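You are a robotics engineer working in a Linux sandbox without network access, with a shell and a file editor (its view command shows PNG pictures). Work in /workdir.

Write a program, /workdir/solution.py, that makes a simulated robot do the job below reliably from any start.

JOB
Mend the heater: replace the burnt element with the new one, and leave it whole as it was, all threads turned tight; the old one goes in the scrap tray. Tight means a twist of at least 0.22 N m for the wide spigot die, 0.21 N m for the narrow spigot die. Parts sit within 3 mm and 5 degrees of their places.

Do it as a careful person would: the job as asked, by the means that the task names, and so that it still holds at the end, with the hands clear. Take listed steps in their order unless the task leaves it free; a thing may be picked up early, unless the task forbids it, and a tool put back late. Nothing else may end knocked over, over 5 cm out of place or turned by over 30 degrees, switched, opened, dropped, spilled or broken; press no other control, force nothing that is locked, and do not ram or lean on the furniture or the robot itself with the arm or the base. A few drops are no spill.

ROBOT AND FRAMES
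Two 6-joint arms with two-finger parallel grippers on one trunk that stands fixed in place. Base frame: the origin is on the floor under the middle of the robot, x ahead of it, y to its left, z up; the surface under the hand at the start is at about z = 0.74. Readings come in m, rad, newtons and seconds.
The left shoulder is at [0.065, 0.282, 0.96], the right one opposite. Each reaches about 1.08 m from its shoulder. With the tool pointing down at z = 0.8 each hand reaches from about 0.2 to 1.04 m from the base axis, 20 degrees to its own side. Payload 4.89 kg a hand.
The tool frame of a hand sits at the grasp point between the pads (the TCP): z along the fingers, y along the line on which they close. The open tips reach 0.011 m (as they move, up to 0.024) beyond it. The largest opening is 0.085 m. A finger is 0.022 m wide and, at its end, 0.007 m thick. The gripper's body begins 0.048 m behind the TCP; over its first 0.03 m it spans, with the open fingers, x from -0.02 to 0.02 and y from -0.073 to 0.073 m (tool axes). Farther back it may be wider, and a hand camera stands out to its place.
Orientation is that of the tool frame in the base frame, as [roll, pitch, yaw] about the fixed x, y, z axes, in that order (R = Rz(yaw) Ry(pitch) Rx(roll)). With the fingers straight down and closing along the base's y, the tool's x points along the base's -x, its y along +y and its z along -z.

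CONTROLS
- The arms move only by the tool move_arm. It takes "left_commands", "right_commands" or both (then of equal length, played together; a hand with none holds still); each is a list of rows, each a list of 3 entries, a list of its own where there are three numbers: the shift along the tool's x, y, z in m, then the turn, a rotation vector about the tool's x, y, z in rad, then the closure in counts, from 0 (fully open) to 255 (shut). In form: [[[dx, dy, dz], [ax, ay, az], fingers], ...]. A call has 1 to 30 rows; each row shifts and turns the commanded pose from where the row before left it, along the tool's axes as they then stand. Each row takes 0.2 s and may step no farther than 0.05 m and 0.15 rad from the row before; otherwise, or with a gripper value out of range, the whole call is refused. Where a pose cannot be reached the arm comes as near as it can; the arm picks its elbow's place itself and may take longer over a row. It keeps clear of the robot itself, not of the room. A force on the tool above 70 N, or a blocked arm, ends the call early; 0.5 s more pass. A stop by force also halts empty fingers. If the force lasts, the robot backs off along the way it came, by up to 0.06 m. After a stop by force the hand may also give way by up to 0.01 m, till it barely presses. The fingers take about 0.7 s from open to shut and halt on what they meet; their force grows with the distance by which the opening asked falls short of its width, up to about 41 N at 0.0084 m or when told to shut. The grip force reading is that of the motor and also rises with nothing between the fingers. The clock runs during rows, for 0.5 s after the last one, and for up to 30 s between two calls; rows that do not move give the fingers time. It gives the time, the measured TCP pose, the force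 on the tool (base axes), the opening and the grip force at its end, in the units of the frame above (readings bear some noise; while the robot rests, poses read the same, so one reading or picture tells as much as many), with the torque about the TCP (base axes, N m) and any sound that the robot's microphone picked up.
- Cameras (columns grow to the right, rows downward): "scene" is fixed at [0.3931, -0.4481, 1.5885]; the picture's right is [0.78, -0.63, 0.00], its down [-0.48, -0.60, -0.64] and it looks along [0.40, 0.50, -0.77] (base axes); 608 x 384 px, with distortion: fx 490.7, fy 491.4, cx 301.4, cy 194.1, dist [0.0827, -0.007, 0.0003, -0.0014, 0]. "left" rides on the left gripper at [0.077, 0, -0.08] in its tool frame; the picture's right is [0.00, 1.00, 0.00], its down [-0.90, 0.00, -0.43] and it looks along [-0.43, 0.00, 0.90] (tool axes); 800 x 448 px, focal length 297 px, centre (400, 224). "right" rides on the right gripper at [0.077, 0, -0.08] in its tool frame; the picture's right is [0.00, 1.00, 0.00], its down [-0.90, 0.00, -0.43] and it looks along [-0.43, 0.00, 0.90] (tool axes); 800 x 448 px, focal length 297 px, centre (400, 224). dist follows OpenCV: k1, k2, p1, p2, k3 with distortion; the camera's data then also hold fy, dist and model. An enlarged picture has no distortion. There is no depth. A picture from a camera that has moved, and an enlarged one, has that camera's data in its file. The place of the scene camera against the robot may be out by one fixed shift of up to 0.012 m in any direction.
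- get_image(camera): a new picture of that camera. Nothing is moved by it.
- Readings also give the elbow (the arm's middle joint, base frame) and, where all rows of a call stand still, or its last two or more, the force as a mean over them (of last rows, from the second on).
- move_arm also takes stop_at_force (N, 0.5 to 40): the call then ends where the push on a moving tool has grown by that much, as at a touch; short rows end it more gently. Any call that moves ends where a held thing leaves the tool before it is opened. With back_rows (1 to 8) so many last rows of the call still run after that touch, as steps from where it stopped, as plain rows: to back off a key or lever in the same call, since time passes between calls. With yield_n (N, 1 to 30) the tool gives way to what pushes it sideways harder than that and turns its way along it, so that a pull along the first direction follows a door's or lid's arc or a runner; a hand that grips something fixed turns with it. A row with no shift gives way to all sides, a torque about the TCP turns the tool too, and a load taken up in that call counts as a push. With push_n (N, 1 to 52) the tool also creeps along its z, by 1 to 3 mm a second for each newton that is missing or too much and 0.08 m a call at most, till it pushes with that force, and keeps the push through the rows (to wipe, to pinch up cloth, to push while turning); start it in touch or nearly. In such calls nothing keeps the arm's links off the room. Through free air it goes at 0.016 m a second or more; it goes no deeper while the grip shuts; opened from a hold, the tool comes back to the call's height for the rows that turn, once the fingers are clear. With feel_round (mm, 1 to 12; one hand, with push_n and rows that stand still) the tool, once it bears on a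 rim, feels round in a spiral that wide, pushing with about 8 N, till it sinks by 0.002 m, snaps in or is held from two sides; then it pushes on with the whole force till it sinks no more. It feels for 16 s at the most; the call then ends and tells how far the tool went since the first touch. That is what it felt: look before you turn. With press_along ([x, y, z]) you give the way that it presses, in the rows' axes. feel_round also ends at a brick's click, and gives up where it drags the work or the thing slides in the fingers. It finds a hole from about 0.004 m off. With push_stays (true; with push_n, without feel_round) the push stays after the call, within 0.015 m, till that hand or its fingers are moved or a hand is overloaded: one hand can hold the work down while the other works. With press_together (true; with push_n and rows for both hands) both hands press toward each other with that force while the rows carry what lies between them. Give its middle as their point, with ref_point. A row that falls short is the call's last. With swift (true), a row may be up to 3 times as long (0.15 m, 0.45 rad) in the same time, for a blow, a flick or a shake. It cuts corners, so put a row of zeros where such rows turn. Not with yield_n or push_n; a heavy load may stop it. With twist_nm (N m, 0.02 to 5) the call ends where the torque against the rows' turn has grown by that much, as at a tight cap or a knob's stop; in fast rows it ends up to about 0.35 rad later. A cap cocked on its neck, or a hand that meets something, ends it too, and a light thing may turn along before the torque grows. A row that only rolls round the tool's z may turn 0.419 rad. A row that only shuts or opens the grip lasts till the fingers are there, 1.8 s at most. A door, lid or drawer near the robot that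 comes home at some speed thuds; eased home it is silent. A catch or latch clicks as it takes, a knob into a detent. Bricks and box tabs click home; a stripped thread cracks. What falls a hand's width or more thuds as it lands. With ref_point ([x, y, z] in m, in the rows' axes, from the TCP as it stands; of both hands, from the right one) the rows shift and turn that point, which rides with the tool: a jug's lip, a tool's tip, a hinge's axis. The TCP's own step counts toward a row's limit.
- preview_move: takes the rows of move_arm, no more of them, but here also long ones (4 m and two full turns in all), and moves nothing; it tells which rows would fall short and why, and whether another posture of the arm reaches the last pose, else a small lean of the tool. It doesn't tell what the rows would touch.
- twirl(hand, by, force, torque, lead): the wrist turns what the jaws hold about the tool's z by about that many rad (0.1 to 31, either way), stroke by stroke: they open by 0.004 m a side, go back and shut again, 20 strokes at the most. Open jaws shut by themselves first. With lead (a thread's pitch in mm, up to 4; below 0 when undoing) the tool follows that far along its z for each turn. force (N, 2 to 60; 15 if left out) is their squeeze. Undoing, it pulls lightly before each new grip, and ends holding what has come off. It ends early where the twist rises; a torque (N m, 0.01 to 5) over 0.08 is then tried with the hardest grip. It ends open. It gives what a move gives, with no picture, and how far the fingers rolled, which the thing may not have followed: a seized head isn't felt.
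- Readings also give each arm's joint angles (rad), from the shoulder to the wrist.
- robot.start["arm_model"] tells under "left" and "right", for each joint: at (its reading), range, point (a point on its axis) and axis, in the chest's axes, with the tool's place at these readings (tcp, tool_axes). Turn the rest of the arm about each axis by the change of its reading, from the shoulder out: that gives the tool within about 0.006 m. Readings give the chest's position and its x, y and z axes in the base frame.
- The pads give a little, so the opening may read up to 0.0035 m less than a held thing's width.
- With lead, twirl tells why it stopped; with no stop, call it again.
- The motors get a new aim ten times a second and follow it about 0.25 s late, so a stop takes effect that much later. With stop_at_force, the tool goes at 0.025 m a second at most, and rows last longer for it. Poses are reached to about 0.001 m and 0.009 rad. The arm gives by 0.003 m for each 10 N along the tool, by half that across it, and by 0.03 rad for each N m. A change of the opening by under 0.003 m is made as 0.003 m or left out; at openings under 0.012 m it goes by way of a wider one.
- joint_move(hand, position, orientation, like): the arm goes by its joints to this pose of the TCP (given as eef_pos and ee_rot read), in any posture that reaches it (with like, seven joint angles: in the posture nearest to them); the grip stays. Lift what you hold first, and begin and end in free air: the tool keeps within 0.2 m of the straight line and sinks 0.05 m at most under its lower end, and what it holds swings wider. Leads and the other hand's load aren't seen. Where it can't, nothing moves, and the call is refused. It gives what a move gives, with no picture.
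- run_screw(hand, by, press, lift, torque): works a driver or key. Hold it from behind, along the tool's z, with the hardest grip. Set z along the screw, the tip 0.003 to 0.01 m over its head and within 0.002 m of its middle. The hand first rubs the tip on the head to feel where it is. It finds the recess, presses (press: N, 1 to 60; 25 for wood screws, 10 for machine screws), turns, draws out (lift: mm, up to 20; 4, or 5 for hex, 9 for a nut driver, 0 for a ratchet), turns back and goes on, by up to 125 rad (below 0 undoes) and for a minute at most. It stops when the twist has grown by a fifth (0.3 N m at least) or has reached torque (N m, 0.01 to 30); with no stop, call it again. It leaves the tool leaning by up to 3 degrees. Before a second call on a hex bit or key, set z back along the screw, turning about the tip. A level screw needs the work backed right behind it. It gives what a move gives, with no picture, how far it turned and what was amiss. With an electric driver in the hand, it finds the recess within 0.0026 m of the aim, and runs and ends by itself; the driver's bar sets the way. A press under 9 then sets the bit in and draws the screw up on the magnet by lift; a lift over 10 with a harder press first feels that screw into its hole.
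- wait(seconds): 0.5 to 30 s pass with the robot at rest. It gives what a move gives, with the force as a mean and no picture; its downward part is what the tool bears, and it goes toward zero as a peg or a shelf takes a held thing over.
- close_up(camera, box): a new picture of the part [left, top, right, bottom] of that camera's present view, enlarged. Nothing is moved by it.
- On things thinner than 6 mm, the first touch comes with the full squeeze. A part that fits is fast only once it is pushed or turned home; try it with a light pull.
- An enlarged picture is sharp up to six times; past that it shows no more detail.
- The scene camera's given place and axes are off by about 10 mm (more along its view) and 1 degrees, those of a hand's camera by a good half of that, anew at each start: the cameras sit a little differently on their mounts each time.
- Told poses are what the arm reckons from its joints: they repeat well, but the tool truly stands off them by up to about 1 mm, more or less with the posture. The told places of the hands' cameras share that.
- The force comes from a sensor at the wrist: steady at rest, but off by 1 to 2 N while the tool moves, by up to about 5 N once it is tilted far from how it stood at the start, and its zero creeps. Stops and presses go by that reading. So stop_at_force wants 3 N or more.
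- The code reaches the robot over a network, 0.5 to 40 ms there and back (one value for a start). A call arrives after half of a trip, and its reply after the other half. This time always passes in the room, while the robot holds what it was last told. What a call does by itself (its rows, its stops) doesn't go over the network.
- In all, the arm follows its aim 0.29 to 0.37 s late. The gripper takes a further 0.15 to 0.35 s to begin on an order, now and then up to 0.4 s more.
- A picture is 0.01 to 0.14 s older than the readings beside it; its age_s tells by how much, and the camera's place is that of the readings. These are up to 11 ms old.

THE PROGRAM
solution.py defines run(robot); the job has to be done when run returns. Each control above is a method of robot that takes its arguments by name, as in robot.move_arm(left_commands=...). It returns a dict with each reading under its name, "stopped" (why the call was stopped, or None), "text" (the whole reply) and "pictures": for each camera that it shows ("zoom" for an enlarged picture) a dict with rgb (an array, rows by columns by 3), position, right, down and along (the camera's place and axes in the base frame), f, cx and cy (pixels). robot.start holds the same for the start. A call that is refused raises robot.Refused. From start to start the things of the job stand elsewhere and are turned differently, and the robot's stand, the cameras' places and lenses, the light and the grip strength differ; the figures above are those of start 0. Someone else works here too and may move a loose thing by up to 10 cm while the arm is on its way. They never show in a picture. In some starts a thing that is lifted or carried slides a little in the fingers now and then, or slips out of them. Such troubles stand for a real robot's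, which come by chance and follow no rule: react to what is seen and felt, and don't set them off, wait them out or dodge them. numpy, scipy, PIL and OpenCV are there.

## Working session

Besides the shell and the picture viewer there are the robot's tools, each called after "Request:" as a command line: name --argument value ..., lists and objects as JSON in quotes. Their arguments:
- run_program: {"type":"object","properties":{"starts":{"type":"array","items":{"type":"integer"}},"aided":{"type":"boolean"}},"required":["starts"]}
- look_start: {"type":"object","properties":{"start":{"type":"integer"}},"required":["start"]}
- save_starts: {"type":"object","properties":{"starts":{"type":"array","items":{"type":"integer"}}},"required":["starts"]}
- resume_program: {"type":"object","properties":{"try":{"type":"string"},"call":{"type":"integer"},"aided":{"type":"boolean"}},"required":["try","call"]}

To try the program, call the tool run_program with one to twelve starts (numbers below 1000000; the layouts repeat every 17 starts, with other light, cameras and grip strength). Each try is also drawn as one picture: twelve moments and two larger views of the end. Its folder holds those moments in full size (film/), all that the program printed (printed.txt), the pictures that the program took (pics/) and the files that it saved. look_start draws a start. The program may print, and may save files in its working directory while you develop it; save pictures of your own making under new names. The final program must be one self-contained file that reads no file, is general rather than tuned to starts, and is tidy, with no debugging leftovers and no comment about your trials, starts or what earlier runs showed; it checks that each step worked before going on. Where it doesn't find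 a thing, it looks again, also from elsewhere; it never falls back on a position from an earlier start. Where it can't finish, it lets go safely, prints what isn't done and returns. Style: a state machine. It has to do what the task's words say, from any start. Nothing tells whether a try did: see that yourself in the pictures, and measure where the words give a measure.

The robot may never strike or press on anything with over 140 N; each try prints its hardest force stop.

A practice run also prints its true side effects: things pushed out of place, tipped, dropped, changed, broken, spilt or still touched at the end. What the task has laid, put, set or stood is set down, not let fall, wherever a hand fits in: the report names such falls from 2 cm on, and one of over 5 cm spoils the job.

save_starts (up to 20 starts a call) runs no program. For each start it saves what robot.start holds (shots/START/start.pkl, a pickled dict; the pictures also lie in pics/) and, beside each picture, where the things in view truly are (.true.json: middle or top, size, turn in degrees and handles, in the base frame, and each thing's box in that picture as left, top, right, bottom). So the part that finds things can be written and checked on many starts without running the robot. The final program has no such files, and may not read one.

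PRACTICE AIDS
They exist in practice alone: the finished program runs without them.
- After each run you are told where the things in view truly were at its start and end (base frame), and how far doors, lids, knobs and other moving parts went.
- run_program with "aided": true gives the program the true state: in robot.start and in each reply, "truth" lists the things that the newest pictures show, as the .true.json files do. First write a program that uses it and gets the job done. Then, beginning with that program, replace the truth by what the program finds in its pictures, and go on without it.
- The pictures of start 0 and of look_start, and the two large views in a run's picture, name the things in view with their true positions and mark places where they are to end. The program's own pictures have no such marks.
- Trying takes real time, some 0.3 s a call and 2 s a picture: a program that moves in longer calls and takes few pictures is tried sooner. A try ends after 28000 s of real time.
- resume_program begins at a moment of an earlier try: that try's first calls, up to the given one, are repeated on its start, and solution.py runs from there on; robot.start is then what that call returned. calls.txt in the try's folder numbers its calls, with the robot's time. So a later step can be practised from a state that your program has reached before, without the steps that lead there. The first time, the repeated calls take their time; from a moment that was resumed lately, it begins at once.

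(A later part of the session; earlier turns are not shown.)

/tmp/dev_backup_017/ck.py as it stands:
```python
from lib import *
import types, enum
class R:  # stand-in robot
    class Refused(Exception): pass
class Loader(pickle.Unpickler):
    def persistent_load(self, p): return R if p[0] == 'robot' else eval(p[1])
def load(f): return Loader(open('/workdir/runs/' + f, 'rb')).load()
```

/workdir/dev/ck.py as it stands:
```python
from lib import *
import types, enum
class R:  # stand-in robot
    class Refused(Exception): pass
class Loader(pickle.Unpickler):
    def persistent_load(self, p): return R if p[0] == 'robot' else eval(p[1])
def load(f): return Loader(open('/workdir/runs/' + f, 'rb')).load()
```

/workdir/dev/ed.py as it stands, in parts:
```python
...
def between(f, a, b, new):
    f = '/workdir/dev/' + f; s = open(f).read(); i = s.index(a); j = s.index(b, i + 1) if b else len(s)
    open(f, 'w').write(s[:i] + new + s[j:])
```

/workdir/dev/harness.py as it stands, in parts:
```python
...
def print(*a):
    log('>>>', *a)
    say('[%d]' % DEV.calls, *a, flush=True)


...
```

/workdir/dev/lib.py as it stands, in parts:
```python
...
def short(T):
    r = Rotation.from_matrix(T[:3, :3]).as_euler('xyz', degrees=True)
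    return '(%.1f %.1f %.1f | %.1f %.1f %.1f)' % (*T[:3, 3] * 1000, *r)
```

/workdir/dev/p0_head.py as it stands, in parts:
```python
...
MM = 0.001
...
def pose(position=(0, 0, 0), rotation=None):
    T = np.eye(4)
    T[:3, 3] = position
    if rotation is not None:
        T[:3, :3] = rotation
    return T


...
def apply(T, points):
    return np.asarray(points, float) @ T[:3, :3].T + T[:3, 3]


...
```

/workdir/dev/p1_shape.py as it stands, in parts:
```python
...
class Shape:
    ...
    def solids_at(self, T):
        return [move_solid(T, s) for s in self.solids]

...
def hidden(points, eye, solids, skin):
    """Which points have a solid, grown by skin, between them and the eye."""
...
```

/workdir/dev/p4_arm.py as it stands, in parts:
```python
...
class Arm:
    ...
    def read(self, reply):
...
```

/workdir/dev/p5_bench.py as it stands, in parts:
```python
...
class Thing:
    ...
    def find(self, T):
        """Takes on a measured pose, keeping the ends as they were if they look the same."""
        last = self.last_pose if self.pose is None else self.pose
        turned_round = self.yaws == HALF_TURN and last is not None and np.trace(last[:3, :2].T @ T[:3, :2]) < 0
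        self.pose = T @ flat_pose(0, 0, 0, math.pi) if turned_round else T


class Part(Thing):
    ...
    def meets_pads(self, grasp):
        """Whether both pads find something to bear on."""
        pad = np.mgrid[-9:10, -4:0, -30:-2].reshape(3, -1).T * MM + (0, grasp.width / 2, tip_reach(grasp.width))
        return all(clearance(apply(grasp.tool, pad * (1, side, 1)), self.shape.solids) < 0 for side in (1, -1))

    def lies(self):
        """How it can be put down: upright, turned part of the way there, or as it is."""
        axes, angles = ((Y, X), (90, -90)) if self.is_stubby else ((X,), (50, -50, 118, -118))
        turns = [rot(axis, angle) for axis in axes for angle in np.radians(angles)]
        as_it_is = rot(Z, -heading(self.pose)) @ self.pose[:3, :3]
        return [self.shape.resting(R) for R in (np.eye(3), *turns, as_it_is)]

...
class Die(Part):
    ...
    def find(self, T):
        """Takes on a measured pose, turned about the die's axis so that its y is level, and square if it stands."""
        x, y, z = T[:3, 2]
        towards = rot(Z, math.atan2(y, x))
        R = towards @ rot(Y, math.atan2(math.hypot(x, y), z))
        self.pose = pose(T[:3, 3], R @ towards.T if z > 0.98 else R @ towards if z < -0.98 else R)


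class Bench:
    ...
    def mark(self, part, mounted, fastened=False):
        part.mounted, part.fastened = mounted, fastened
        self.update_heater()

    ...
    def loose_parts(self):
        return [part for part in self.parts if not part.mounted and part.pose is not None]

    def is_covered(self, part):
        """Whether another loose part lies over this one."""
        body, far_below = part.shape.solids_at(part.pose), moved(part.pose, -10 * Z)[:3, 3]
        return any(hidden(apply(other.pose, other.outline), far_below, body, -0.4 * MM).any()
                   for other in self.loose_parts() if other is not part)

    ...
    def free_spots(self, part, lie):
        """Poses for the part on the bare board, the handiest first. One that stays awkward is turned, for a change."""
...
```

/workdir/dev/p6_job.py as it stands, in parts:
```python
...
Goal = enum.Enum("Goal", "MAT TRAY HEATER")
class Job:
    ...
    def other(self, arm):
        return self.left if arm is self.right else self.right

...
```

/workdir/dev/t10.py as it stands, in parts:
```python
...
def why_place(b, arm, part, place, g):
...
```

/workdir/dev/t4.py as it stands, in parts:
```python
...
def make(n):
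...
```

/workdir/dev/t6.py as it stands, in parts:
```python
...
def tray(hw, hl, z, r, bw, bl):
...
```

```bash
cd /workdir/dev && sed -n 431,1100p p6_job.py
```

```text
        arm = self.arm
        arm.set_gap(self.grasp.width + 0.01)
        arm.roll(roll)
        arm.settle(pose((*axis[:2], arm.position[2]), facing_down(lean_and_yaw(arm.tool)[1])))
        self.grip_at(gap)

    def comes_free(self):
        """Tries a light pull; if more than the part's own weight hangs on, gives way again."""
        arm = self.arm
        arm.shift(Z * 3.5 * MM, step=1.5 * MM)
        note('free?', self.zero - arm.force[2])  #DEV
        if self.zero - arm.force[2] < 3.6:
            return True
        arm.shift(-Z * 3.5 * MM, step=1.5 * MM)
        return False

    def unscrew(self):
        arm, part = self.arm, self.part
        turns = 0
        for _ in range(9):
            stroke = arm.room_to_roll(-1)
            if arm.roll(-stroke, THREAD_PITCH) or abs(self.twist) > RUNNING_TWIST:
                raise Trouble(f"the {part.name} does not turn")
            note('stroke', stroke, self.twist)  #DEV
            turns += stroke / (2 * math.pi)
            if (turns > THREAD_TURNS + 0.1 or not part.fastened) and self.comes_free():
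                return State.LIFT
            self.regrip(arm.room_to_roll(1), part.pose[:3, 3], 0)
        raise Trouble(f"the {part.name} does not come off its thread")

    def unclip(self):
        """One hand holds the heater down beside the shield while the other pulls the shield off."""
        arm, helper = self.arm, self.other(self.arm)
        helper.bear_down(HOLD_DOWN_FORCE, self.touch(helper, hold_down_pose(self.bench.heater)))
        start = arm.position[2]
        for _ in range(18):
            arm.shift(Z * 2 * MM, step=1 * MM)
            note('pull', arm.position, arm.force, arm.gap, arm.text)  #DEV
            if arm.position[2] > start + 7 * MM and self.zero - arm.force[2] < 3:
                break
        else:
            raise Trouble("the heat shield does not come off")
        helper.shift(Z * 0.04, step=8 * MM)
        self.send_to_rest(helper)
        return State.LIFT

    def lift(self):
        bench, arm, part = self.bench, self.arm, self.part
        if not self.comes_free():
            raise Trouble(f"the {part.name} is stuck")
        level = bench.carry_level(part, part.pose)
        arm.held = part
        bench.mark(part, mounted=False)
        self.raise_to(level)
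        if not self.see_grip():
            raise Trouble(f"the {part.name} cannot be made out in the fingers")
        self.raise_to(level)
        return State.SEAT if self.goal is Goal.HEATER else State.SET_DOWN

    def raise_to(self, level):
        arm = self.arm
        rise = level - self.part.corners(arm.tool @ arm.grip)[:, 2].min()
        if rise > 1.5 * MM:
            arm.shift(Z * rise, step=8 * MM)

    def see_grip(self):
        """Sees how the part sits in the fingers by now. Returns whether it could be made out."""
        bench, arm, part = self.bench, self.arm, self.part
        guess, pivot = arm.tool @ arm.grip, inverse(arm.grip)
        view = arm.picture(part.corners(guess))
        fit = bench.fit_gripped(view, part, (guess, IN_GRIP), (guess, SLID), reach=3 * MM, pivot=pivot)
        if fit is None or fit.quality < SURE_FIT:
            slides = [(arm.tool @ slide @ arm.grip, SLID) for slide in slides_in_fingers()]
            fit = bench.fit([view], part, (guess, IN_GRIP), *slides, pivot=pivot)
        if fit:
            arm.grip = inverse(arm.tool) @ fit.pose
        return fit is not None

    # -- putting a part

    def carry_over(self, place):
        """Brings the part over a place. Returns whether it could be made out there."""
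        arm, over = self.arm, self.bench.lifted(self.part, place)
        self.bench.travel(arm, over @ inverse(arm.grip))
        seen = self.see_grip()
        arm.settle(over @ inverse(arm.grip))
        return seen

    def let_go(self):
        self.arm.let_go(self.grasp.opening)
        self.arm.shift(-self.arm.tool[:3, 2] * self.grasp.backing)

    def set_down(self):
        bench, arm, part = self.bench, self.arm, self.part
        seen = self.carry_over(self.place)
        height = (self.place @ inverse(arm.grip))[2, 3]
        if not arm.lower(height - 0.016, 0.022):
            raise Trouble(f"the {part.name} has met no ground")
        if seen and arm.position[2] > height + 6 * MM:
            bench.shunned += part.shape.solids_at(self.place)
            raise Trouble(f"something lies under the {part.name}")
        part.pose = self.place
        self.let_go()
        return State.VERIFY

    def seat(self):
        bench, arm, part = self.bench, self.arm, self.part
        place = bench.seat_of(part)
        if part.threaded:
            place = place @ flat_pose(0, 0, 0, heading(arm.tool @ arm.grip))
        if not self.carry_over(place):
            raise Trouble(f"the {part.name} cannot be made out in the fingers")
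        if part.threaded and np.abs(apply(arm.grip, [(0, 0, 0), (0, 0, 0.03)])[:, :2]).max() > 1.5 * MM:
            raise Trouble(f"the {part.name} has shifted in the fingers")
        height = (place @ inverse(arm.grip))[2, 3] + part.stands_proud
        zero, arm.has_heard_snap = arm.force[2], False
        aim = arm.tool  #DEV
        arm.lower(height - 3 * MM, 0.03)
        note('seat', (arm.position[2] - height) / MM, arm.force)  #DEV
        if arm.position[2] > height + 1.2 * MM:
            arm.bear_down(8, zero)
            note('bore', (arm.position[2] - height) / MM, arm.force)  #DEV
        for _ in range(4):
            if arm.position[2] > height + 1.2 * MM:
                arm.feel_round()
                note('felt', (arm.position[2] - height) / MM, (arm.position - aim[:3, 3]) @ place[:3, :3] / MM, arm.force, arm.text)  #DEV
        if arm.position[2] > height + 1.2 * MM:
            raise Trouble(f"the {part.name} does not go onto its seat")
        arm.held = None
        bench.mark(part, mounted=True, fastened=part is bench.shield and arm.has_heard_snap)
        if part.threaded:
            return State.SCREW
        self.let_go()
        return State.CLIP if part is bench.shield and not part.fastened else State.VERIFY

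    def screw(self):
        """Runs the die down its thread, the last half turn slowly, till it begins to bear."""
        arm, part = self.arm, self.part
        arm.shift(-Z * 1 * MM)
        axis, angle, brisk = arm.position.copy(), 0.0, (THREAD_TURNS - 0.5) * 2 * math.pi
        while angle < brisk + 4 * math.pi:
            if arm.room_to_roll(1) < 0.3:
                self.regrip(-arm.room_to_roll(-1), axis, self.grasp.width - 2.5 * MM)
            wrist = arm.wrist
            if angle < brisk - 0.2:
                stopped = arm.roll(min(arm.room_to_roll(1), brisk - angle), THREAD_PITCH, twist_nm=0.15)
            else:
                stopped = arm.roll(min(arm.room_to_roll(1), 1.8), THREAD_PITCH, step=0.06, twist_nm=0.1)
            angle += abs(arm.wrist - wrist)
            note('screw', angle, arm.position, arm.force, arm.torque, arm.wrist, arm.text[:60])  #DEV
            if stopped or abs(self.twist) > 0.12:
                self.bench.mark(part, mounted=True, fastened=True)
                return State.TIGHTEN
        raise Trouble(f"the {part.name} does not take its thread")

    def tighten(self):
        """Grips the die hard across the heater, and turns it by small steps till the twist is ample."""
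        arm = self.arm
        for _ in range(6):
            askew = (lean_and_yaw(arm.tool)[1] - heading(self.bench.heater.pose)) % math.pi
            rolls = [roll for roll in askew + math.pi * np.arange(-2, 2)
                     if -arm.room_to_roll(-1) < roll < arm.room_to_roll(1) - 0.9]
            self.regrip(min(rolls, key=abs), arm.position.copy(), 0)
            for _ in range(30):
                note('tighten', arm.wrist, self.twist)  #DEV
                if self.twist > TIGHT_TWIST:
                    self.let_go()
                    return State.VERIFY
                arm.roll(0.028 if self.twist < 0.24 else 0.014)
        raise Trouble(f"the {self.part.name} does not get tight")

    def clip(self):
        """Presses the shield home with shut fingertips."""
        arm = self.arm = self.right
        self.send_to_rest(self.left)
        arm.bear_down(CLIP_FORCE, self.touch(arm, fingertips_on(self.part)))
        note('clip', arm.has_heard_snap, arm.position, arm.force, arm.text)  #DEV
        arm.shift(Z * 0.04, step=8 * MM)
        arm.set_gap(GAPS[-1])
        if not arm.has_heard_snap:
            raise Trouble("the heat shield has not snapped home")
        self.bench.mark(self.part, mounted=True, fastened=True)
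        return State.VERIFY

    def is_seated(self):
        """Whether the part is seen on its seat. In case of doubt the heater, which may have shifted, is measured."""
        bench, arm, part = self.bench, self.arm, self.part
        views = self.look_closely(arm, part, part.pose, arm.tool)
        for doubted in (False, True):
            if doubted:
                with contextlib.suppress(Trouble):
                    self.measure_heater(arm, arm.tool)
            fit = bench.fit(views, part, (part.pose, ON_SEAT))
            if fit and bench.is_on_seat(part, fit.pose):
                return True
        return False

    def verify(self):
        """Sees whether the part is where it was meant to go."""
        bench, arm, part = self.bench, self.arm, self.part
        if self.goal is Goal.HEATER:
            if not self.is_seated():
                if not part.fastened:
                    bench.mark(part, mounted=False)
                    part.lose()
                raise Trouble(f"the {part.name} does not sit on its seat")
            part.finished = True
        elif self.measure(arm, part, arm.tool) and self.goal is Goal.TRAY:
            part.finished = self.measure(arm, bench.tray, arm.tool) and bench.is_in_tray(part)
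        return State.TAKE_STOCK

    # -- ending

    def check(self):
        """A last look into the tray and at the whole heater, then the hands withdraw."""
        bench, arm = self.bench, self.right
        arm.set_gap(GAPS[-1])
        if not all(self.measure(arm, thing, arm.rest) for thing in (bench.tray, bench.burnt)):
            return State.TAKE_STOCK
        if not bench.is_in_tray(bench.burnt):
            bench.burnt.finished = False
            return State.CHOOSE
        self.measure_heater(arm, pose(bench.heater.pose[:3, 3] + Z * 0.125, DOWN))
        for arm in self.arms:
            self.send_to_rest(arm)
        print("The heater is mended.")
        return State.END

    def recover(self):
        """Frees the hands. A part that is still held goes to the mat; one that has fallen is looked for."""
        bench, arm, part = self.bench, self.arm, self.part
        arm.wait()
        if arm.has_lost_part:
            part.pose, arm.held = arm.tool @ arm.grip, None
            part.lose()
            self.clear_hands()
            return State.FIND_FALLEN
        if arm.held:
            part.pose = arm.tool @ arm.grip
            self.raise_to(bench.carry_level(part, part.pose))
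            self.grasp, self.goal = self.grasp._replace(tool=inverse(arm.grip)), Goal.MAT
            for _, places in self.destinations():
                self.place = self.first_workable(arm, self.grasp, places)
                if self.place is not None:
                    return State.SET_DOWN
            return State.GIVE_UP
        self.clear_hands()
        return State.SURVEY if any(arm.heater_level is None for arm in self.arms) else State.TAKE_STOCK

    def find_fallen(self):
        """Finds a part that has fallen or slid, and measures anew what it may have knocked."""
        self.hunt(self.part)
        for neighbour in self.bench.neighbours(self.part):
            arm = self.arms_for(neighbour.pose[:3, 3])[0]
            arm.set_gap(GAPS[-1])
            self.measure(arm, neighbour, arm.rest)
        return State.TAKE_STOCK

    def clear_hands(self):
        if not self.arm.is_shut:
            self.arm.let_go(self.arm.gap + 9 * MM)
        for arm in (self.other(self.arm), self.arm):
            if arm.position[2] < CLEAR_HEIGHT:
                arm.shift(Z * (CLEAR_HEIGHT - arm.position[2]))

    def give_up(self):
        """Lowers what is held till it bears, lets go and withdraws."""
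        try:
            if self.arm.held:
                self.arm.held = None
                self.arm.lower(TABLE_LEVEL, 0.1)
            self.clear_hands()
            for arm in self.arms:
                self.send_to_rest(arm)
        except (Trouble, self.arm.robot.Refused) as trouble:
            print(trouble)
        print("Not done:", ", ".join(part.name for part in self.bench.parts if not part.finished) or "the last check")
        return State.END


def fingertips_on(part):
    """The tool pose that puts the shut fingertips on the middle of a part's top."""
    return pose(apply(part.pose, Z * (part.size[2] + tip_reach(0))), DOWN)


def hold_down_pose(heater):
    """The tool pose, slanting away from the shield, that puts a fingertip's edge on the plate beside it."""
    slant = heater.pose[:3, :3] @ rot(Y, math.radians(35)) @ facing_down(math.pi)
    return pose(apply(heater.pose, (-0.014, 0, 0.024)) - slant @ (0.011, 0, tip_reach(0)), slant)


def reconcile(thing, guess, views, sightings):
    """Fits the thing's pose, at the level of the guess, and the camera's mount to all sightings at once."""
    spread = np.array((0.02, 0.02, 1e-5, 1e-5, 1e-5, 0.1) + MOUNT)

    def misses(x):
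        corners = thing.corners(guess @ nudge(x[:6] * spread[:6]))
        mount_error = nudge(x[6:] * spread[6:])
        return np.concatenate([(view.project(corners, view.told @ mount_error) - seen).ravel() / 10
                               for view, seen in zip(views, sightings)] + [x])

    x = least_squares(misses, np.zeros(12), loss="soft_l1").x * spread
    for view in views:
        view.camera = view.told @ nudge(x[6:])
    fit = Fit(thing.shape, guess @ nudge(x[:6]), views, IN_FIXTURE, 2 * MM, mount_spread=MOUNT)
    if fit.quality < SURE_FIT:
        raise Trouble(f"the views of the {thing.name} disagree")
    return fit


def run(robot):
    Job(robot).run()
```

```bash
cd /workdir/dev && cat ed.py && cat t4.py && cat harness.py && cat chaos.py && ls /workdir/runs | tail -20 && df -h /workdir | tail -1
```

```text
def sub(f, a, b, n=1):
    f = '/workdir/dev/' + f; s = open(f).read(); assert a in s, (f, a)
    assert n == 0 or s.count(a) == 1, ('ambiguous', f, a)
    open(f, 'w').write(s.replace(a, b))
def between(f, a, b, new):
    f = '/workdir/dev/' + f; s = open(f).read(); i = s.index(a); j = s.index(b, i + 1) if b else len(s)
    open(f, 'w').write(s[:i] + new + s[j:])
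from lib import *
import time
note_fit = note = lambda *a: None
class Rb:
    class Refused(Exception): pass
    def __init__(s, n): s.start = pickle.load(open('/workdir/shots/%d/start.pkl' % n, 'rb'))
import json
def make(n):
    job = Job(Rb(n)); b = job.bench
    things = {}
    for f in glob.glob('/workdir/shots/%d/pics/*.true.json' % n):
        for t in json.load(open(f))['things']: things[t['name']] = t
    w = things['wide spigot die']['centre']
    b.update_heater(flat_pose(w[0], w[1], 0.78, math.pi / 2))
    b.leaflet.pose = b.heater.pose @ flat_pose(0, BOARD[0, 1] - 0.015, -0.04, -math.pi / 2)
    t = things['scrap tray']; b.tray.pose = flat_pose(*t['centre'][:2], 0.75, math.radians(t['yaw']))
    t = things['element']; b.new.pose = flat_pose(*t['centre'][:2], 0.75, math.radians(t['yaw'] + 180)) @ pose(-X * 0.0746)
    return job
if __name__ == '__main__':
  for n in map(int, sys.argv[1:]):
    t0 = time.time(); job = make(n); b = job.bench
    print('start', n, short(b.heater.pose), 'init %.1f' % (time.time() - t0))
    while True:
        t0 = time.time()
        st = job.choose()
        if st is not State.PLAN: break
        try: assert job.plan() is not State.MAKE_ROOM
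        except Trouble as e: print('   FAIL', e); break
        p, g = job.part, job.grasp
        print('  ', p.name, job.goal.name, job.arm.side, 'lean', g.lean, 'yaw', g.yaw, 'cost', g.cost, short(job.place), '%.1fs' % (time.time() - t0))
        b.mark(p, job.goal is Goal.HEATER, job.goal is Goal.HEATER)
        if not p.mounted: p.find(job.place)
        p.finished = job.goal is not Goal.MAT


# ================================================================ DEV harness
import os, pickle, sys, time, types, io, traceback
np.set_printoptions(precision=4, suppress=True, linewidth=200)
DEV = types.SimpleNamespace(calls=0, t=0.0, pics=0, t0=time.time(), truth=None, fits=[], view=None, robot=None)
SPREADS = {v: k for k, v in list(globals().items()) if isinstance(v, tuple) and len(v) == 6 and k.isupper()}


LOG = open('log.txt', 'a')
say = print


def log(*a):
    say(*a, file=LOG, flush=True)


def print(*a):
    log('>>>', *a)
    say('[%d]' % DEV.calls, *a, flush=True)


def extra(text):
    return ' | '.join(l for l in text.split('\n') if not l.startswith(('left_', 'right_', 'chest', 'time')) and 'joints allow' not in l)[:260]


def note(tag, *a):
    log('     ', tag, *[extra(x) if isinstance(x, str) else round(float(x), 4) if isinstance(x, float) else x for x in a])


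def short(T):
    r = Rotation.from_matrix(T[:3, :3]).as_euler('xyz', degrees=True)
    return '(%.1f %.1f %.1f | %.1f %.1f %.1f)' % (*T[:3, 3] * 1000, *r)


def note_fit(views, thing, guess, spread, fit):
    d = offset(guess, fit.pose) * 1000
    c = views[-1].colour(apply(fit.pose, thing.face))
    ns = [v.picture.get('n') for v in views]
    log('      fit p%s %-13s %-10s q%.2f s%.2f %s d=%s col=%s' % (','.join(map(str, ns)), thing.name, SPREADS.get(tuple(spread)), fit.quality, fit.share, short(fit.pose), d.round(1), None if c is None else c.astype(int)))
    for view in views:
        DEV.fits.append(dict(n=view.picture.get('n'), name=thing.name, guess=guess, spread=spread, pose=fit.pose, q=fit.quality, camera=view.camera, blinds=view.blinds, hand=view.hand, shape=thing.shape.__dict__ if thing.name == 'heater' else None))


def note_calibration(arm, views, heater, fit):
    log('      calibrated', arm.side, 'q%.2f' % fit.quality, short(fit.pose), (offset(np.eye(4), fit.mount_error) * 1000).round(1))
    for v in views:
        f = Fit(heater.shape, fit.pose, [v], IN_FIXTURE, 2 * MM)
        log('        view', v.picture.get('n'), 'q%.2f' % f.quality, (offset(fit.pose, f.pose) * 1000)[[0, 1, 5]].round(2))


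class Saver(pickle.Pickler):
    def persistent_id(self, o):
        if o is DEV.robot: return ('robot', '')
        if isinstance(o, enum.Enum): return ('enum', type(o).__name__ + '.' + o.name)
        if isinstance(o, (type, types.FunctionType)) and globals().get(o.__name__) is o and o.__module__ == __name__: return ('name', o.__name__)


class Loader(pickle.Unpickler):
    def persistent_load(self, p):
        return DEV.robot if p[0] == 'robot' else eval(p[1])


def note_state(job, state):
    log('[%d t%.0f r%.0f] %s %s %s %s' % (DEV.calls, DEV.t, time.time() - DEV.t0, state.name, job.part and job.part.name, job.goal and job.goal.name, job.arm.side))
    try:
        os.makedirs('ck', exist_ok=True)
        with open('ck/%d_%s.pkl' % (DEV.calls, state.name), 'wb') as f:
            Saver(f).dump((job, state, DEV.calls, DEV.pics))
    except Exception as e:
        log('checkpoint failed', e)
    if sum(job.troubles.values()) >= 16 or max(job.troubles.values(), default=0) >= 5: raise SystemExit('too many troubles')
    if 'on_state' in globals(): on_state(job, state)


class Spy:
    def __init__(self, robot):
        self.inner, self.start, self.Refused = robot, robot.start, robot.Refused

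    def __getattr__(self, name):
        def call(**kw):
            r = getattr(self.inner, name)(**kw)
            DEV.calls += 1
            DEV.t = r.get('time_s', DEV.t)
            if name not in ('get_image', 'close_up') and (r.get('stopped') or 'heard' in r['text']):
                if 'heard' in r['text'] or not ('stop_at_force' in kw or 'twist_nm' in kw): log('      !! call', DEV.calls, extra(r['text']))
            for p in (r.get('pictures') or {}).values():
                DEV.pics += 1
                p['n'] = DEV.pics
                os.makedirs('v', exist_ok=True)
                cv2.imwrite('v/%03d.png' % DEV.pics, p['rgb'][..., ::-1])
                pickle.dump(({k: v for k, v in p.items() if k != 'rgb'}, r.get('truth')), open('v/%03d.pkl' % DEV.pics, 'wb'))
                if r.get('truth'):
                    things = r['truth']['things'] if isinstance(r['truth'], dict) else r['truth']
                    seen = DEV.truth = DEV.truth or {}
                    for t in things:
                        now = (t.get('centre'), t['yaw'], t.get('tilt'))
                        if 'centre' in t and seen.get(t['name']) != now: log('      truth', t['name'], *now, t.get('foot_top_z'))
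                        seen[t['name']] = now
            return r
        return call


def run(robot):
    DEV.robot = Spy(robot)
    try:
        if RESUME:
            job, state, DEV.calls, DEV.pics = Loader(open(RESUME, 'rb')).load()
            if 'on_resume' in globals(): state = on_resume(job, state) or state
            job.run(state)
        else:
            Job(DEV.robot).run()
    except SystemExit as e:
        log('exit', e)
    except Exception:
        print(traceback.format_exc())
    finally:
        pickle.dump(DEV.fits, open('fits.pkl', 'wb'))
        print('done: calls', DEV.calls, 'sim', DEV.t, 'real %.0f' % (time.time() - DEV.t0))
# dev only: drop carried parts at random points to exercise recovery
import random
CHAOS = types.SimpleNamespace(rng=None, drops=0, p=0.35, most=3)
_follow = Arm.follow
def follow(self, path):
    if CHAOS.rng is None: CHAOS.rng = random.Random(SEED + int(self.robot.start['pictures']['left']['rgb'][::7, ::7].astype(int).sum()))
    if self.held and len(path) > 5 and CHAOS.drops < CHAOS.most and CHAOS.rng.random() < CHAOS.p:
        CHAOS.drops += 1
        steps = [offset(a, b) for a, b in zip(path, path[1:])]
        k = CHAOS.rng.randrange(1, min(6, len(steps))) if CHAOS.rng.random() < 0.5 else CHAOS.rng.randrange(1, len(steps))
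        log('      CHAOS drop', self.held.name, 'at row', k, 'of', len(steps))
        wide = round(float(np.interp(self.gap + 0.012, GAPS, CLOSURES)))
        rows = [[list(map(float, s[:3])), list(map(float, s[3:])), 255 if i < k else wide] for i, s in enumerate(steps[:k + 2])] + [[[0, 0, 0], [0, 0, 0], wide]] * 2
        held, self.held, self.closure = self.held, None, wide
        for i in range(0, len(rows), 30): self.read(self.robot.move_arm(**{self.side + '_commands': rows[i:i + 30]}))
        self.shift(Z * 0.035)
        self.held = held
        self.grip = inverse(self.tool) @ moved(self.tool @ self.grip, -Z * 0.035)
        self.set_gap(0)
    _follow(self, path)
Arm.follow = follow
SEED = 3
031_start2
031_start200
031_start300
031_start301
031_start302
031_start304
031_start305
031_start306
032_start300
032_start301
032_start302
032_start303
032_start304
032_start305
032_start306
032_start307
032_start308
032_start309
032_start310
032_start311
/dev/vda        252G   15G   67G  18% /
```

```bash
cd /workdir/dev && python3 - <<'E'
from ed import *
between('p5_bench.py', '    def is_covered(self, part):', '    def neighbours', '''    def is_covered(self, part):
        """Whether another loose part lies over this one."""
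        def faces(one, other, way):
            return hidden(apply(one.pose, one.outline), one.pose[:3, 3] + 10 * way,
                          other.shape.solids_at(other.pose), -0.4 * MM).any()

        return any(faces(part, other, Z) or faces(other, part, -Z) for other in self.loose_parts() if other is not part)

''')
E
cat lib.py; ls /workdir/runs | grep 025; ls /workdir/runs/025_start309 /workdir/runs/025_start309/ck 2>/dev/null | head -60; OMP_NUM_THREADS=1 timeout 560 python3 t4.py 0 12 2 14 10
```

```text
import glob, pickle, os, sys
for _f in sorted(glob.glob('/workdir/dev/p[0-9]_*.py')): exec(compile(open(_f).read(), _f, 'exec'))
note_fit = note = note_calibration = note_state = lambda *a: None
np.set_printoptions(precision=4, suppress=True, linewidth=160)
def loadpic(f): return pickle.load(open(f, 'rb'))['pic']
def overlay(view, items, scale=1, reach=0.6e-3):
    im = cv2.resize(view.rgb[..., ::-1], None, fx=scale, fy=scale, interpolation=cv2.INTER_CUBIC).copy()
    for shape, T in items:
        e = Edges(view, shape, T, reach)
        for i in range(e.count):
            ok = e.strength[i] > 0.3 and abs(e.found[i]) < 0.7 + view.tolerance * e.scale[i]
            p = ((e.pixels[i] + 0.5) * scale - 0.5) * 8
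            cv2.circle(im, (int(p[0]), int(p[1])), 9, (0, 255, 0) if ok else (0, 0, 255), -1, cv2.LINE_AA, 3)
    return im
def rectify(view, T, z, x0, x1, y0, y1, res, grid=5):
    xs = np.arange(x0, x1, res); ys = np.arange(y1, y0, -res)
    P = np.stack([*np.meshgrid(xs, ys), np.full((len(ys), len(xs)), z)], -1) * MM
    im = view.sample(view.project(apply(T, P)), view.rgb)[..., ::-1].copy()
    if grid:
        for x in range(int(math.ceil(x0 / grid)) * grid, int(x1), grid):
            for y in range(int(math.ceil(y0 / grid)) * grid, int(y1), grid):
                cv2.circle(im, (round((x - x0) / res), round((y1 - y) / res)), 1, (0, 0, 255) if x % 10 == 0 and y % 10 == 0 else (255, 0, 0), -1)
            if x % 10 == 0: cv2.putText(im, str(x), (round((x - x0) / res) - 10, 12), 0, 0.4, (0, 255, 255), 1)
        for y in range(int(math.ceil(y0 / 10)) * 10, int(y1), 10): cv2.putText(im, str(y), (0, round((y1 - y) / res) + 4), 0, 0.4, (0, 255, 255), 1)
    return im
def tile(ims, nc, f):
    h = max(i.shape[0] for i in ims); w = max(i.shape[1] for i in ims)
    ims = [np.pad(i, ((0, h - i.shape[0]), (0, w - i.shape[1]), (0, 0))) for i in ims]
    while len(ims) % nc: ims.append(np.zeros_like(ims[0]))
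    cv2.imwrite(f, np.vstack([np.hstack(ims[i:i + nc]) for i in range(0, len(ims), nc)]))
def fingers_old(T, gap):
    s = Shape(); h = gap / 2 / MM
    for k in (1, -1):
        for y0, y1, z0, z1, w in ((h, h + 8, -20, 24, 11), (h + 4, h + 24, -45, 2, 14), (h + 4, 75, -90, -20, 20)):
            s.prism(box(-w, w, min(k * y0, k * y1), max(k * y0, k * y1)), z0, z1)
    return [move_solid(T, p) for p in s.solids]
def report(shape, items):
    """mean signed miss (mm, along image normal) per edge label"""
    acc = {}
    for view, T in items:
        e = Edges(view, shape, T, 1.0e-3)
        if not e.count: continue
        lab = np.array(shape.labels)[e.keep]
        J = np.stack([((view.project(apply(T, e.local + d * 1e-4)) - e.pixels) * e.normals).sum(1) / 0.1 for d in np.eye(3)], 1)
        for l in set(lab):
            m = (lab == l) & (e.strength > 0.3)
            if m.sum() >= 3:
                j = J[m].mean(0); k = np.abs(j[:2]).argmax()
                acc.setdefault(l, []).append('%s%+.1f(%d%%)' % ('xy'[k], np.median(e.found[m] / J[m, k]), 100 * m.sum() / (lab == l).sum()))
    L = np.array(shape.labels)
    for l in sorted(acc):
        p = shape.points[L == l] * 1000
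        if np.linalg.norm(p[0] - p[-1]) > 2.5 * np.linalg.norm(p[0] - p[1]): print(l, p[0].round(0), p[-1].round(0), shape.radii[L == l][0] * 1000 or '', ' '.join(acc[l]))

SHAPES = {'wide die': lambda: die_shape(19.55), 'narrow die': lambda: die_shape(14.55), 'heat shield': shield_shape, 'flat plate': plate_shape,
          'burnt element': element_shape, 'new element': element_shape, 'scrap tray': tray_shape, 'leaflet': leaflet_shape}
def runview(run, n, fit=None):
    pic, truth = pickle.load(open('/workdir/runs/%s/v/%03d.pkl' % (run, n), 'rb'))
    pic['rgb'] = cv2.imread('/workdir/runs/%s/v/%03d.png' % (run, n))[..., ::-1].copy()
    v = View(pic, np.eye(4))
    if fit: v.camera, v.blinds, v.hand = fit['camera'], fit['blinds'], fit['hand']
    return v
def runfits(run, n=None, name=None):
    return [f for f in pickle.load(open('/workdir/runs/%s/fits.pkl' % run, 'rb')) if n in (None, f['n']) and name in (None, f['name'])]
def shape_of(f):
    if f['shape']:
        s = Shape(); s.__dict__.update(f['shape']); return s
    return SHAPES[f['name']]()
def short(T):
    r = Rotation.from_matrix(T[:3, :3]).as_euler('xyz', degrees=True)
    return '(%.1f %.1f %.1f | %.1f %.1f %.1f)' % (*T[:3, 3] * 1000, *r)
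025_start300
025_start301
025_start302
025_start303
025_start304
025_start305
025_start306
025_start307
025_start308
025_start309
025_start310
025_start311
/workdir/runs/025_start309:
calls.txt
film.png
log.txt
printed.txt
solution.py
v
start 0 (784.0 40.0 780.0 | 0.0 0.0 90.0) init 0.2
   narrow die MAT left lean 0 yaw 90 cost 0.0 (724.0 175.0 750.0 | 0.0 0.0 0.0) 0.8s
   wide die MAT left lean 0 yaw 90 cost 0.0 (679.0 85.0 750.0 | 0.0 0.0 0.0) 0.9s
   heat shield MAT right lean 0 yaw 0 cost 0 (679.0 -35.0 750.0 | 0.0 0.0 90.0) 0.7s
   flat plate MAT left lean 0 yaw 180 cost 0.0 (679.0 280.0 750.0 | 0.0 0.0 90.0) 0.6s
   burnt element TRAY right lean 0 yaw 180 cost 0 (699.0 -129.1 754.0 | 0.0 0.0 -90.0) 0.0s
   new element HEATER right lean 0 yaw 180 cost 0 (784.0 -28.0 786.0 | 0.0 0.0 90.0) 0.0s
   flat plate HEATER left lean 0 yaw 180 cost 0.0 (784.0 40.0 794.0 | 0.0 0.0 90.0) 0.0s
   heat shield HEATER right lean 0 yaw 0 cost 0 (784.0 -27.8 787.2 | 0.0 0.0 90.0) 0.0s
   wide die HEATER left lean 0 yaw 0 cost 0.0 (784.0 40.0 804.0 | 0.0 0.0 0.0) 0.0s
   narrow die HEATER left lean 0 yaw 0 cost 0.0 (784.0 106.0 804.0 | 0.0 0.0 0.0) 0.0s
start 12 (884.0 40.0 780.0 | 0.0 0.0 90.0) init 0.2
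   narrow die MAT left lean 0 yaw 90 cost 0.0 (824.0 175.0 750.0 | 0.0 0.0 0.0) 0.8s
   wide die MAT left lean 0 yaw 90 cost 0.0 (779.0 85.0 750.0 | 0.0 0.0 0.0) 0.9s
   heat shield MAT right lean 0 yaw 0 cost 0 (779.0 -35.0 750.0 | 0.0 0.0 90.0) 0.7s
   flat plate MAT left lean 0 yaw 180 cost 0.0 (779.0 280.0 750.0 | 0.0 0.0 90.0) 0.6s
   burnt element TRAY right lean 0 yaw 180 cost 0 (799.0 -129.1 754.0 | 0.0 0.0 -90.0) 0.0s
   new element HEATER right lean 0 yaw 180 cost 0 (884.0 -28.0 786.0 | 0.0 0.0 90.0) 0.0s
   flat plate HEATER left lean 0 yaw 180 cost 0.0 (884.0 40.0 794.0 | 0.0 0.0 90.0) 0.0s
   heat shield HEATER right lean 0 yaw 0 cost 0 (884.0 -27.8 787.2 | 0.0 0.0 90.0) 0.0s
   wide die HEATER left lean 0 yaw 0 cost 0.0 (884.0 40.0 804.0 | 0.0 0.0 0.0) 0.0s
   narrow die HEATER left lean 0 yaw 0 cost 0.0 (884.0 106.0 804.0 | 0.0 0.0 0.0) 0.0s
start 2 (634.0 40.0 780.0 | 0.0 0.0 90.0) init 0.2
   narrow die MAT left lean 0 yaw 90 cost 0.0 (574.0 175.0 750.0 | 0.0 0.0 0.0) 0.8s
   wide die MAT left lean 0 yaw 90 cost 0.0 (529.0 85.0 750.0 | 0.0 0.0 0.0) 0.8s
   heat shield MAT right lean 0 yaw 0 cost 0 (529.0 -35.0 750.0 | 0.0 0.0 90.0) 0.7s
   flat plate MAT left lean 0 yaw 180 cost 0.0 (529.0 280.0 750.0 | 0.0 0.0 90.0) 0.7s
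   burnt element TRAY right lean 0 yaw 180 cost 0 (549.0 -129.1 754.0 | 0.0 0.0 -90.0) 0.0s
   new element HEATER right lean 0 yaw 180 cost 9 (634.0 -28.0 786.0 | 0.0 0.0 90.0) 0.0s
   flat plate HEATER left lean 0 yaw 180 cost 0.0 (634.0 40.0 794.0 | 0.0 0.0 90.0) 0.0s
   heat shield HEATER right lean 0 yaw 0 cost 0 (634.0 -27.8 787.2 | 0.0 0.0 90.0) 0.0s
   wide die HEATER left lean 0 yaw 0 cost 0.0 (634.0 40.0 804.0 | 0.0 0.0 0.0) 0.0s
   narrow die HEATER left lean 0 yaw 0 cost 0.0 (634.0 106.0 804.0 | 0.0 0.0 0.0) 0.0s
start 14 (734.0 40.0 780.0 | 0.0 0.0 90.0) init 0.2
   narrow die MAT left lean 0 yaw 90 cost 0.0 (719.0 190.0 750.0 | 0.0 0.0 0.0) 0.8s
   wide die MAT left lean 0 yaw 90 cost 0.0 (629.0 220.0 750.0 | 0.0 0.0 0.0) 0.8s
   heat shield MAT right lean 0 yaw 0 cost 0 (689.0 -140.0 750.0 | 0.0 0.0 90.0) 0.7s
   flat plate MAT left lean 0 yaw 180 cost 0.0 (839.0 85.0 750.0 | 0.0 0.0 90.0) 0.6s
   burnt element TRAY right lean 0 yaw 180 cost 0 (649.3 -15.2 754.0 | 0.0 0.0 98.0) 0.0s
   new element HEATER right lean 0 yaw 180 cost 0 (734.0 -28.0 786.0 | 0.0 0.0 90.0) 0.0s
   flat plate HEATER left lean 0 yaw 180 cost 0.0 (734.0 40.0 794.0 | 0.0 0.0 90.0) 0.0s
   heat shield HEATER right lean 0 yaw 0 cost 0 (734.0 -27.8 787.2 | 0.0 0.0 90.0) 0.0s
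   wide die HEATER left lean 0 yaw 0 cost 0.0 (734.0 40.0 804.0 | 0.0 0.0 0.0) 0.0s
   narrow die HEATER left lean 0 yaw 0 cost 0.0 (734.0 106.0 804.0 | 0.0 0.0 0.0) 0.0s
start 10 (784.0 40.0 780.0 | 0.0 0.0 90.0) init 0.2
   narrow die MAT left lean 0 yaw 90 cost 0.0 (724.0 175.0 750.0 | 0.0 0.0 0.0) 0.8s
   wide die MAT left lean 0 yaw 90 cost 0.0 (679.0 85.0 750.0 | 0.0 0.0 0.0) 0.9s
   heat shield MAT right lean 0 yaw 0 cost 0 (679.0 -35.0 750.0 | 0.0 0.0 90.0) 0.8s
   flat plate MAT left lean 0 yaw 180 cost 0.0 (679.0 280.0 750.0 | 0.0 0.0 90.0) 0.6s
   burnt element TRAY right lean 0 yaw 180 cost 0 (699.0 -129.1 754.0 | 0.0 0.0 -90.0) 0.0s
   new element HEATER right lean 0 yaw 180 cost 0 (784.0 -28.0 786.0 | 0.0 0.0 90.0) 0.0s
   flat plate HEATER left lean 0 yaw 180 cost 0.0 (784.0 40.0 794.0 | 0.0 0.0 90.0) 0.0s
   heat shield HEATER right lean 0 yaw 0 cost 0 (784.0 -27.8 787.2 | 0.0 0.0 90.0) 0.0s
   wide die HEATER left lean 0 yaw 0 cost 0.0 (784.0 40.0 804.0 | 0.0 0.0 0.0) 0.0s
   narrow die HEATER left lean 0 yaw 0 cost 0.0 (784.0 106.0 804.0 | 0.0 0.0 0.0) 0.0s
```

```bash
cd /workdir/dev && cat t10.py | head -60; grep -n "MAKE_ROOM\|PUSH\|CHAOS\|>>>" ../runs/025_start309/log.txt | head -40
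```

```text
from ck import *
import time
def why_place(b, arm, part, place, g):
    tool = place @ g.tool
    if tool[2, 2] > -0.42: return 'steep'
    before, hand = tool @ pose(-Z * g.backing), arm.body(g.opening).points
    pts = np.vstack([apply(tool, hand), apply(before, hand), apply(tool, arm.body(g.width).points)])
    leaflet = b.leaflet.shape.solids_at(b.leaflet.pose)
    if clearance(pts, b.floor()) < .5 * MM: return 'floor'
    if clearance(apply(g.tool, hand), part.shape.solids) < .5 * MM: return 'self'
    if clearance(pts, b.solids(but=[part])) < .5 * MM: return 'solids'
    if clearance(pts, leaflet) < .012: return 'leaflet'
    if arm.joints_for(tool) is None: return 'ik'
    if not arm.reaches(tool, b.floor() + leaflet): return 'wrist low'
    return 'ok' if b.can_work(arm, part, place, g) else 'reach2'
if __name__ == '__main__':
  for f in sys.argv[1:]:
    job, *_ = load(f); b = job.bench; p = job.part
    print(f, short(p.pose), p.pose[:3, 2])
    places = list(b.free_spots(p, p.lies()[0]))
    for g in p.grasps:
        if (places[0] @ g.tool)[2, 2] > -.42 or (p.pose @ g.tool)[2, 2] > -.42: continue
        for arm in job.arms:
            w = why_place(b, arm, p, p.pose, g)
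            print('  ', g.lean, g.yaw, round(g.cost), arm.side, w, dict(collections.Counter(why_place(b, arm, p, T, g) for T in places[::3])) if w == 'ok' else '')
92:      CHAOS drop narrow die at row 11 of 30
94:>>> SET_DOWN: the narrow die has slipped out of the fingers
177:      CHAOS drop flat plate at row 2 of 15
178:>>> SET_DOWN: the flat plate has slipped out of the fingers
207:[260 t432 r1110] MAKE_ROOM flat plate MAT left
221:      CHAOS drop wide die at row 4 of 11
222:>>> SET_DOWN: the wide die has slipped out of the fingers
236:[292 t475 r1182] MAKE_ROOM flat plate MAT left
244:>>> TAKE: the wide die is not before the fingers
265:[312 t506 r1232] MAKE_ROOM flat plate MAT left
286:[343 t552 r1325] MAKE_ROOM flat plate MAT right
311:[372 t597 r1425] MAKE_ROOM flat plate MAT left
312:[372 t597 r1425] PUSH flat plate MAT left
338:[395 t653 r1542] MAKE_ROOM flat plate MAT left
362:[426 t697 r1628] MAKE_ROOM narrow die MAT left
363:[426 t697 r1628] PUSH narrow die MAT left
364:>>> PUSH: no hand can get at the narrow die
1091:>>> TAKE_STOCK: the narrow die is not to be found
1826:>>> TAKE_STOCK: the narrow die is not to be found
2555:>>> TAKE_STOCK: the narrow die is not to be found
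3286:>>> TAKE_STOCK: the narrow die is not to be found
4016:>>> TAKE_STOCK: the narrow die is not to be found
4019:>>> done: calls 699 sim 2278.2 real 4146
```

```bash
cd /workdir/dev && cat > t11.py <<'E'
from t4 import *
exec(open('t10.py').read().split("if __name__")[0].replace('from ck import *',''))
job = make(3); b = job.bench
print(short(b.heater.pose), short(b.tray.pose), short(b.new.pose))
def P(x,y,z,r,p,yw): return pose(np.array([x,y,z])*MM, Rotation.from_euler('xyz',[r,p,yw],degrees=True).as_matrix())
for part,T in ((b.narrow,P(639,148,750,0,0,0)),(b.wide,P(740,250,750,0,0,0)),(b.shield,P(760,-120,750,0,0,90)),(b.plate,P(615,60,761,-1,-13,77))):
    b.mark(part, False); part.find(T)
p = job.part = b.plate; job.goal = Goal.MAT
places = list(b.free_spots(p, p.lies()[0]))
for g in p.grasps:
    if (p.pose @ g.tool)[2, 2] > -.42: continue
    arm = job.left
    w = why_place(b, arm, p, p.pose, g)
    print('  ', (g.tool[:3,3]*1000).round(), g.lean, g.yaw, round(g.cost), round(g.opening*1000), arm.side, w, p.meets_pads(g), dict(collections.Counter(why_place(b, arm, p, T, g) for T in places[::3])) if w == 'ok' else '')
print(b.is_covered(b.narrow), b.is_covered(b.plate))
E
OMP_NUM_THREADS=1 python3 t11.py | awk 'NR<2 || /ok/ || NR%6==0' | head -70; sed -n 177,212p ../runs/025_start309/log.txt | cut -c1-170
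```

```text
(684.0 40.0 780.0 | 0.0 0.0 90.0) (599.0 -203.0 750.0 | 0.0 0.0 -90.0) (819.5 -196.9 750.0 | 0.0 0.0 -110.0)
   [20.  0. 29.] 0 180 18 61 left solids False 
   [20.  0. 29.] 0 0 18 61 left solids False 
   [17.  0. 29.] 10 180 28 61 left solids True 
   [23.  0. 29.] 10 0 28 61 left solids True 
   [23. -0. 29.] 10 180 28 61 left solids True 
   [17.  0. 29.] 10 0 28 61 left solids True 
   [14.  0. 28.] 20 180 38 61 left solids True 
   [26.  0. 28.] 20 0 38 61 left solids True 
   [26. -0. 28.] 20 180 38 61 left solids True 
   [14.  0. 28.] 20 0 38 61 left solids True 
   [12.  0. 27.] 30 180 48 61 left solids True 
   [28.  0. 27.] 30 0 48 61 left solids True 
   [28. -0. 27.] 30 180 48 61 left solids True 
   [12.  0. 27.] 30 0 48 61 left solids True 
   [34.  0. 21.] 60 0 78 61 left solids True 
   [34. -0. 21.] 60 180 78 61 left floor True 
   [-5.  0. 29.] 0 180 43 61 left solids False 
   [-5.  0. 29.] 0 0 43 61 left solids False 
   [-8.  0. 29.] 10 180 53 61 left solids True 
   [-2.  0. 29.] 10 0 53 61 left solids True 
   [-2. -0. 29.] 10 180 53 61 left solids True 
   [-8.  0. 29.] 10 0 53 61 left solids True 
   [-11.   0.  28.] 20 180 63 61 left solids True 
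   [ 1.  0. 28.] 20 0 63 61 left solids True 
   [ 1. -0. 28.] 20 180 63 61 left solids True 
   [-11.   0.  28.] 20 0 63 61 left solids True 
   [-13.   0.  27.] 30 180 73 61 left solids True 
   [ 3.  0. 27.] 30 0 73 61 left solids True 
   [ 3. -0. 27.] 30 180 73 61 left solids True 
   [-13.   0.  27.] 30 0 73 61 left solids True 
   [ 9.  0. 21.] 60 0 103 61 left solids True 
   [ 9. -0. 21.] 60 180 103 61 left floor True 
   [45.  0. 29.] 0 180 43 61 left solids False 
   [45.  0. 29.] 0 0 43 61 left solids False 
   [42.  0. 29.] 10 180 53 61 left solids True 
   [48.  0. 29.] 10 0 53 61 left solids True 
   [48. -0. 29.] 10 180 53 61 left solids True 
   [42.  0. 29.] 10 0 53 61 left solids True 
   [39.  0. 28.] 20 180 63 61 left solids True 
   [51.  0. 28.] 20 0 63 61 left solids True 
   [51. -0. 28.] 20 180 63 61 left solids True 
   [39.  0. 28.] 20 0 63 61 left solids True 
   [37.  0. 27.] 30 180 73 61 left solids True 
   [53.  0. 27.] 30 0 73 61 left solids True 
   [53. -0. 27.] 30 180 73 61 left solids True 
   [37.  0. 27.] 30 0 73 61 left solids True 
   [59.  0. 21.] 60 0 103 61 left solids True 
   [59. -0. 21.] 60 180 103 61 left solids True 
      CHAOS drop flat plate at row 2 of 15
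>>> SET_DOWN: the flat plate has slipped out of the fingers
[238 t404 r1069] RECOVER flat plate MAT left
[239 t406 r1070] FIND_FALLEN flat plate MAT left
      truth flat plate half [0.62, 0.08, 0.772] -103.0 13 [0.75, 0.793]
      truth wide spigot die [0.576, 0.084, 0.765] -178.0 0 [0.75, 0.78]
      truth narrow spigot die [0.639, 0.148, 0.765] -94.0 0 [0.75, 0.78]
      fit p37 flat plate    LEVEL      q0.44 s0.83 (615.9 54.0 750.3 | 0.0 -0.0 75.7) d=[-2.6  1.6  0.1  0.  -0.  -6.5] col=[199 200 190]
      fit p37 flat plate    ASKEW      q0.70 s0.87 (616.4 58.4 758.6 | -5.7 -11.2 76.8) d=[   1.8    2.3    8.4  -98.  -196.1    2.1] col=[191 190 179]
      fit p37 flat plate    LEVEL      q0.38 s0.93 (633.9 117.5 750.3 | 0.0 -0.0 -105.7) d=[-3.2  0.2  0.1  0.  -0.   0.7] col=[200 201 190]
      fit p37 flat plate    ASKEW      q0.39 s0.93 (633.9 117.6 751.3 | 0.7 0.2 -105.7) d=[-3.4  0.1  1.1 11.6  3.4  0.8] col=[202 204 195]
      fit p37 flat plate    LEVEL      q0.39 s0.84 (666.1 97.9 750.3 | 0.0 0.0 -88.1) d=[-0.7 -1.4  0.1  0.   0.  48.6] col=[82 69 60]
      fit p37 flat plate    ASKEW      q0.47 s0.83 (666.6 98.1 749.2 | 2.3 2.7 -86.9) d=[-0.9 -0.9 -1.  38.  48.5 69. ] col=[82 70 61]
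      fit p37 flat plate    LEVEL      q0.17 s0.82 (662.3 31.2 750.2 | 0.0 0.0 84.0) d=[ 1.6  0.6 -0.   0.   0.   9.2] col=[99 76 63]
      fit p37 flat plate    ASKEW      q0.16 s0.83 (662.5 30.6 749.3 | 0.6 1.3 83.2) d=[ 0.9  0.3 -0.9 10.8 23.5 -6.2] col=[88 72 63]
      fit p37 flat plate    LEVEL      q0.36 s0.36 (706.3 -41.6 750.3 | 0.0 0.0 89.8) d=[ -1.1  -0.8   0.1   0.    0.1 -19.2] col=[201 201 191]
      fit p37 flat plate    ASKEW      q0.37 s0.37 (705.9 -40.8 751.1 | 0.5 -0.1 89.9) d=[ -0.2  -0.4   0.9   7.9  -1.2 -17.1] col=[201 201 191]
      fit p37 flat plate    LEVEL      q0.24 s0.83 (615.9 53.8 750.2 | -0.0 -0.0 -108.4) d=[ -3.   -1.8   0.   -0.   -0.  -46.2] col=[183 183 172]
      fit p37 flat plate    ASKEW      q0.17 s0.80 (615.9 54.9 753.6 | 5.0 -1.1 -108.6) d=[ -4.   -2.1   3.4  86.4 -21.8 -47.9] col=[183 183 171]
      fit p38 flat plate    LEVEL      q0.13 s0.69 (614.2 60.2 750.2 | 0.0 0.0 77.8) d=[  0.5   0.7   0.    0.1  -0.  -99.9] col=[205 208 202]
      fit p38 flat plate    ASKEW      q0.98 s0.76 (614.4 59.8 761.6 | 2.6 -12.1 77.2) d=[   0.2    0.4   11.4   34.1 -213.4 -104.8] col=[209 211 205]
      fit p39,40 flat plate    ASKEW      q0.94 s0.93 (615.3 59.7 761.1 | -1.4 -13.0 77.1) d=[ -0.   -0.9  -0.5 -70.9 -15.1  -1.1] col=[250 254 253]
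      fit p41,42 wide die      LEVEL      q0.78 s1.00 (575.7 84.4 750.1 | 0.0 -0.0 -0.0) d=[-3.7 -0.1 -0.1  0.  -0.  -0. ] col=[180 140  68]
      fit p41,42 wide die      ASKEW      q0.78 s1.00 (575.7 84.4 750.1 | 0.0 -0.0 -0.0) d=[-3.6 -0.1  0.1  0.3 -0.1 -0. ] col=[180 140  68]
      fit p43,44 narrow die    LEVEL      q0.66 s0.50 (639.4 148.2 750.1 | 0.0 0.0 -0.0) d=[-0.3  0.3 -0.1  0.1  0.1 -0. ] col=[67 66 60]
      fit p43,44 narrow die    ASKEW      q0.66 s0.50 (639.4 148.2 749.8 | 0.1 0.3 0.0) d=[-0.3  0.3 -0.5  1.4  4.9 -0. ] col=[69 68 63]
      fit p45,46 heat shield   LEVEL      q0.85 s1.00 (579.7 -34.9 749.9 | 0.0 -0.0 90.0) d=[-0.1 -0.1 -0.3  0.1 -0.1 -1. ] col=[151 166 157]
[260 t432 r1102] TAKE_STOCK flat plate MAT left
[260 t432 r1102] CHOOSE flat plate MAT left
[260 t432 r1102] PLAN flat plate MAT left
[260 t432 r1110] MAKE_ROOM flat plate MAT left
[260 t432 r1111] AIM wide die MAT left
      fit p47,48 wide die      LEVEL      q0.78 s0.97 (575.6 84.5 749.9 | 0.0 -0.0 -0.0) d=[-0.1  0.  -0.3  0.1 -0.  -0. ] col=[194 150  74]
      fit p47,48 wide die      ASKEW      q0.78 s0.97 (575.6 84.5 749.9 | 0.1 0.0 -0.0) d=[-0.   0.  -0.3  1.1  0.2 -0. ] col=[194 150  74]
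[265 t445 r1122] TAKE wide die MAT left
      fit p49 wide die      BETWEEN_PADS q0.79 s1.00 (575.5 84.3 750.3 | 0.0 0.0 0.0) d=[-0.  -0.2  0.3  0.1  0.2  0. ] col=[165 121  51]
```

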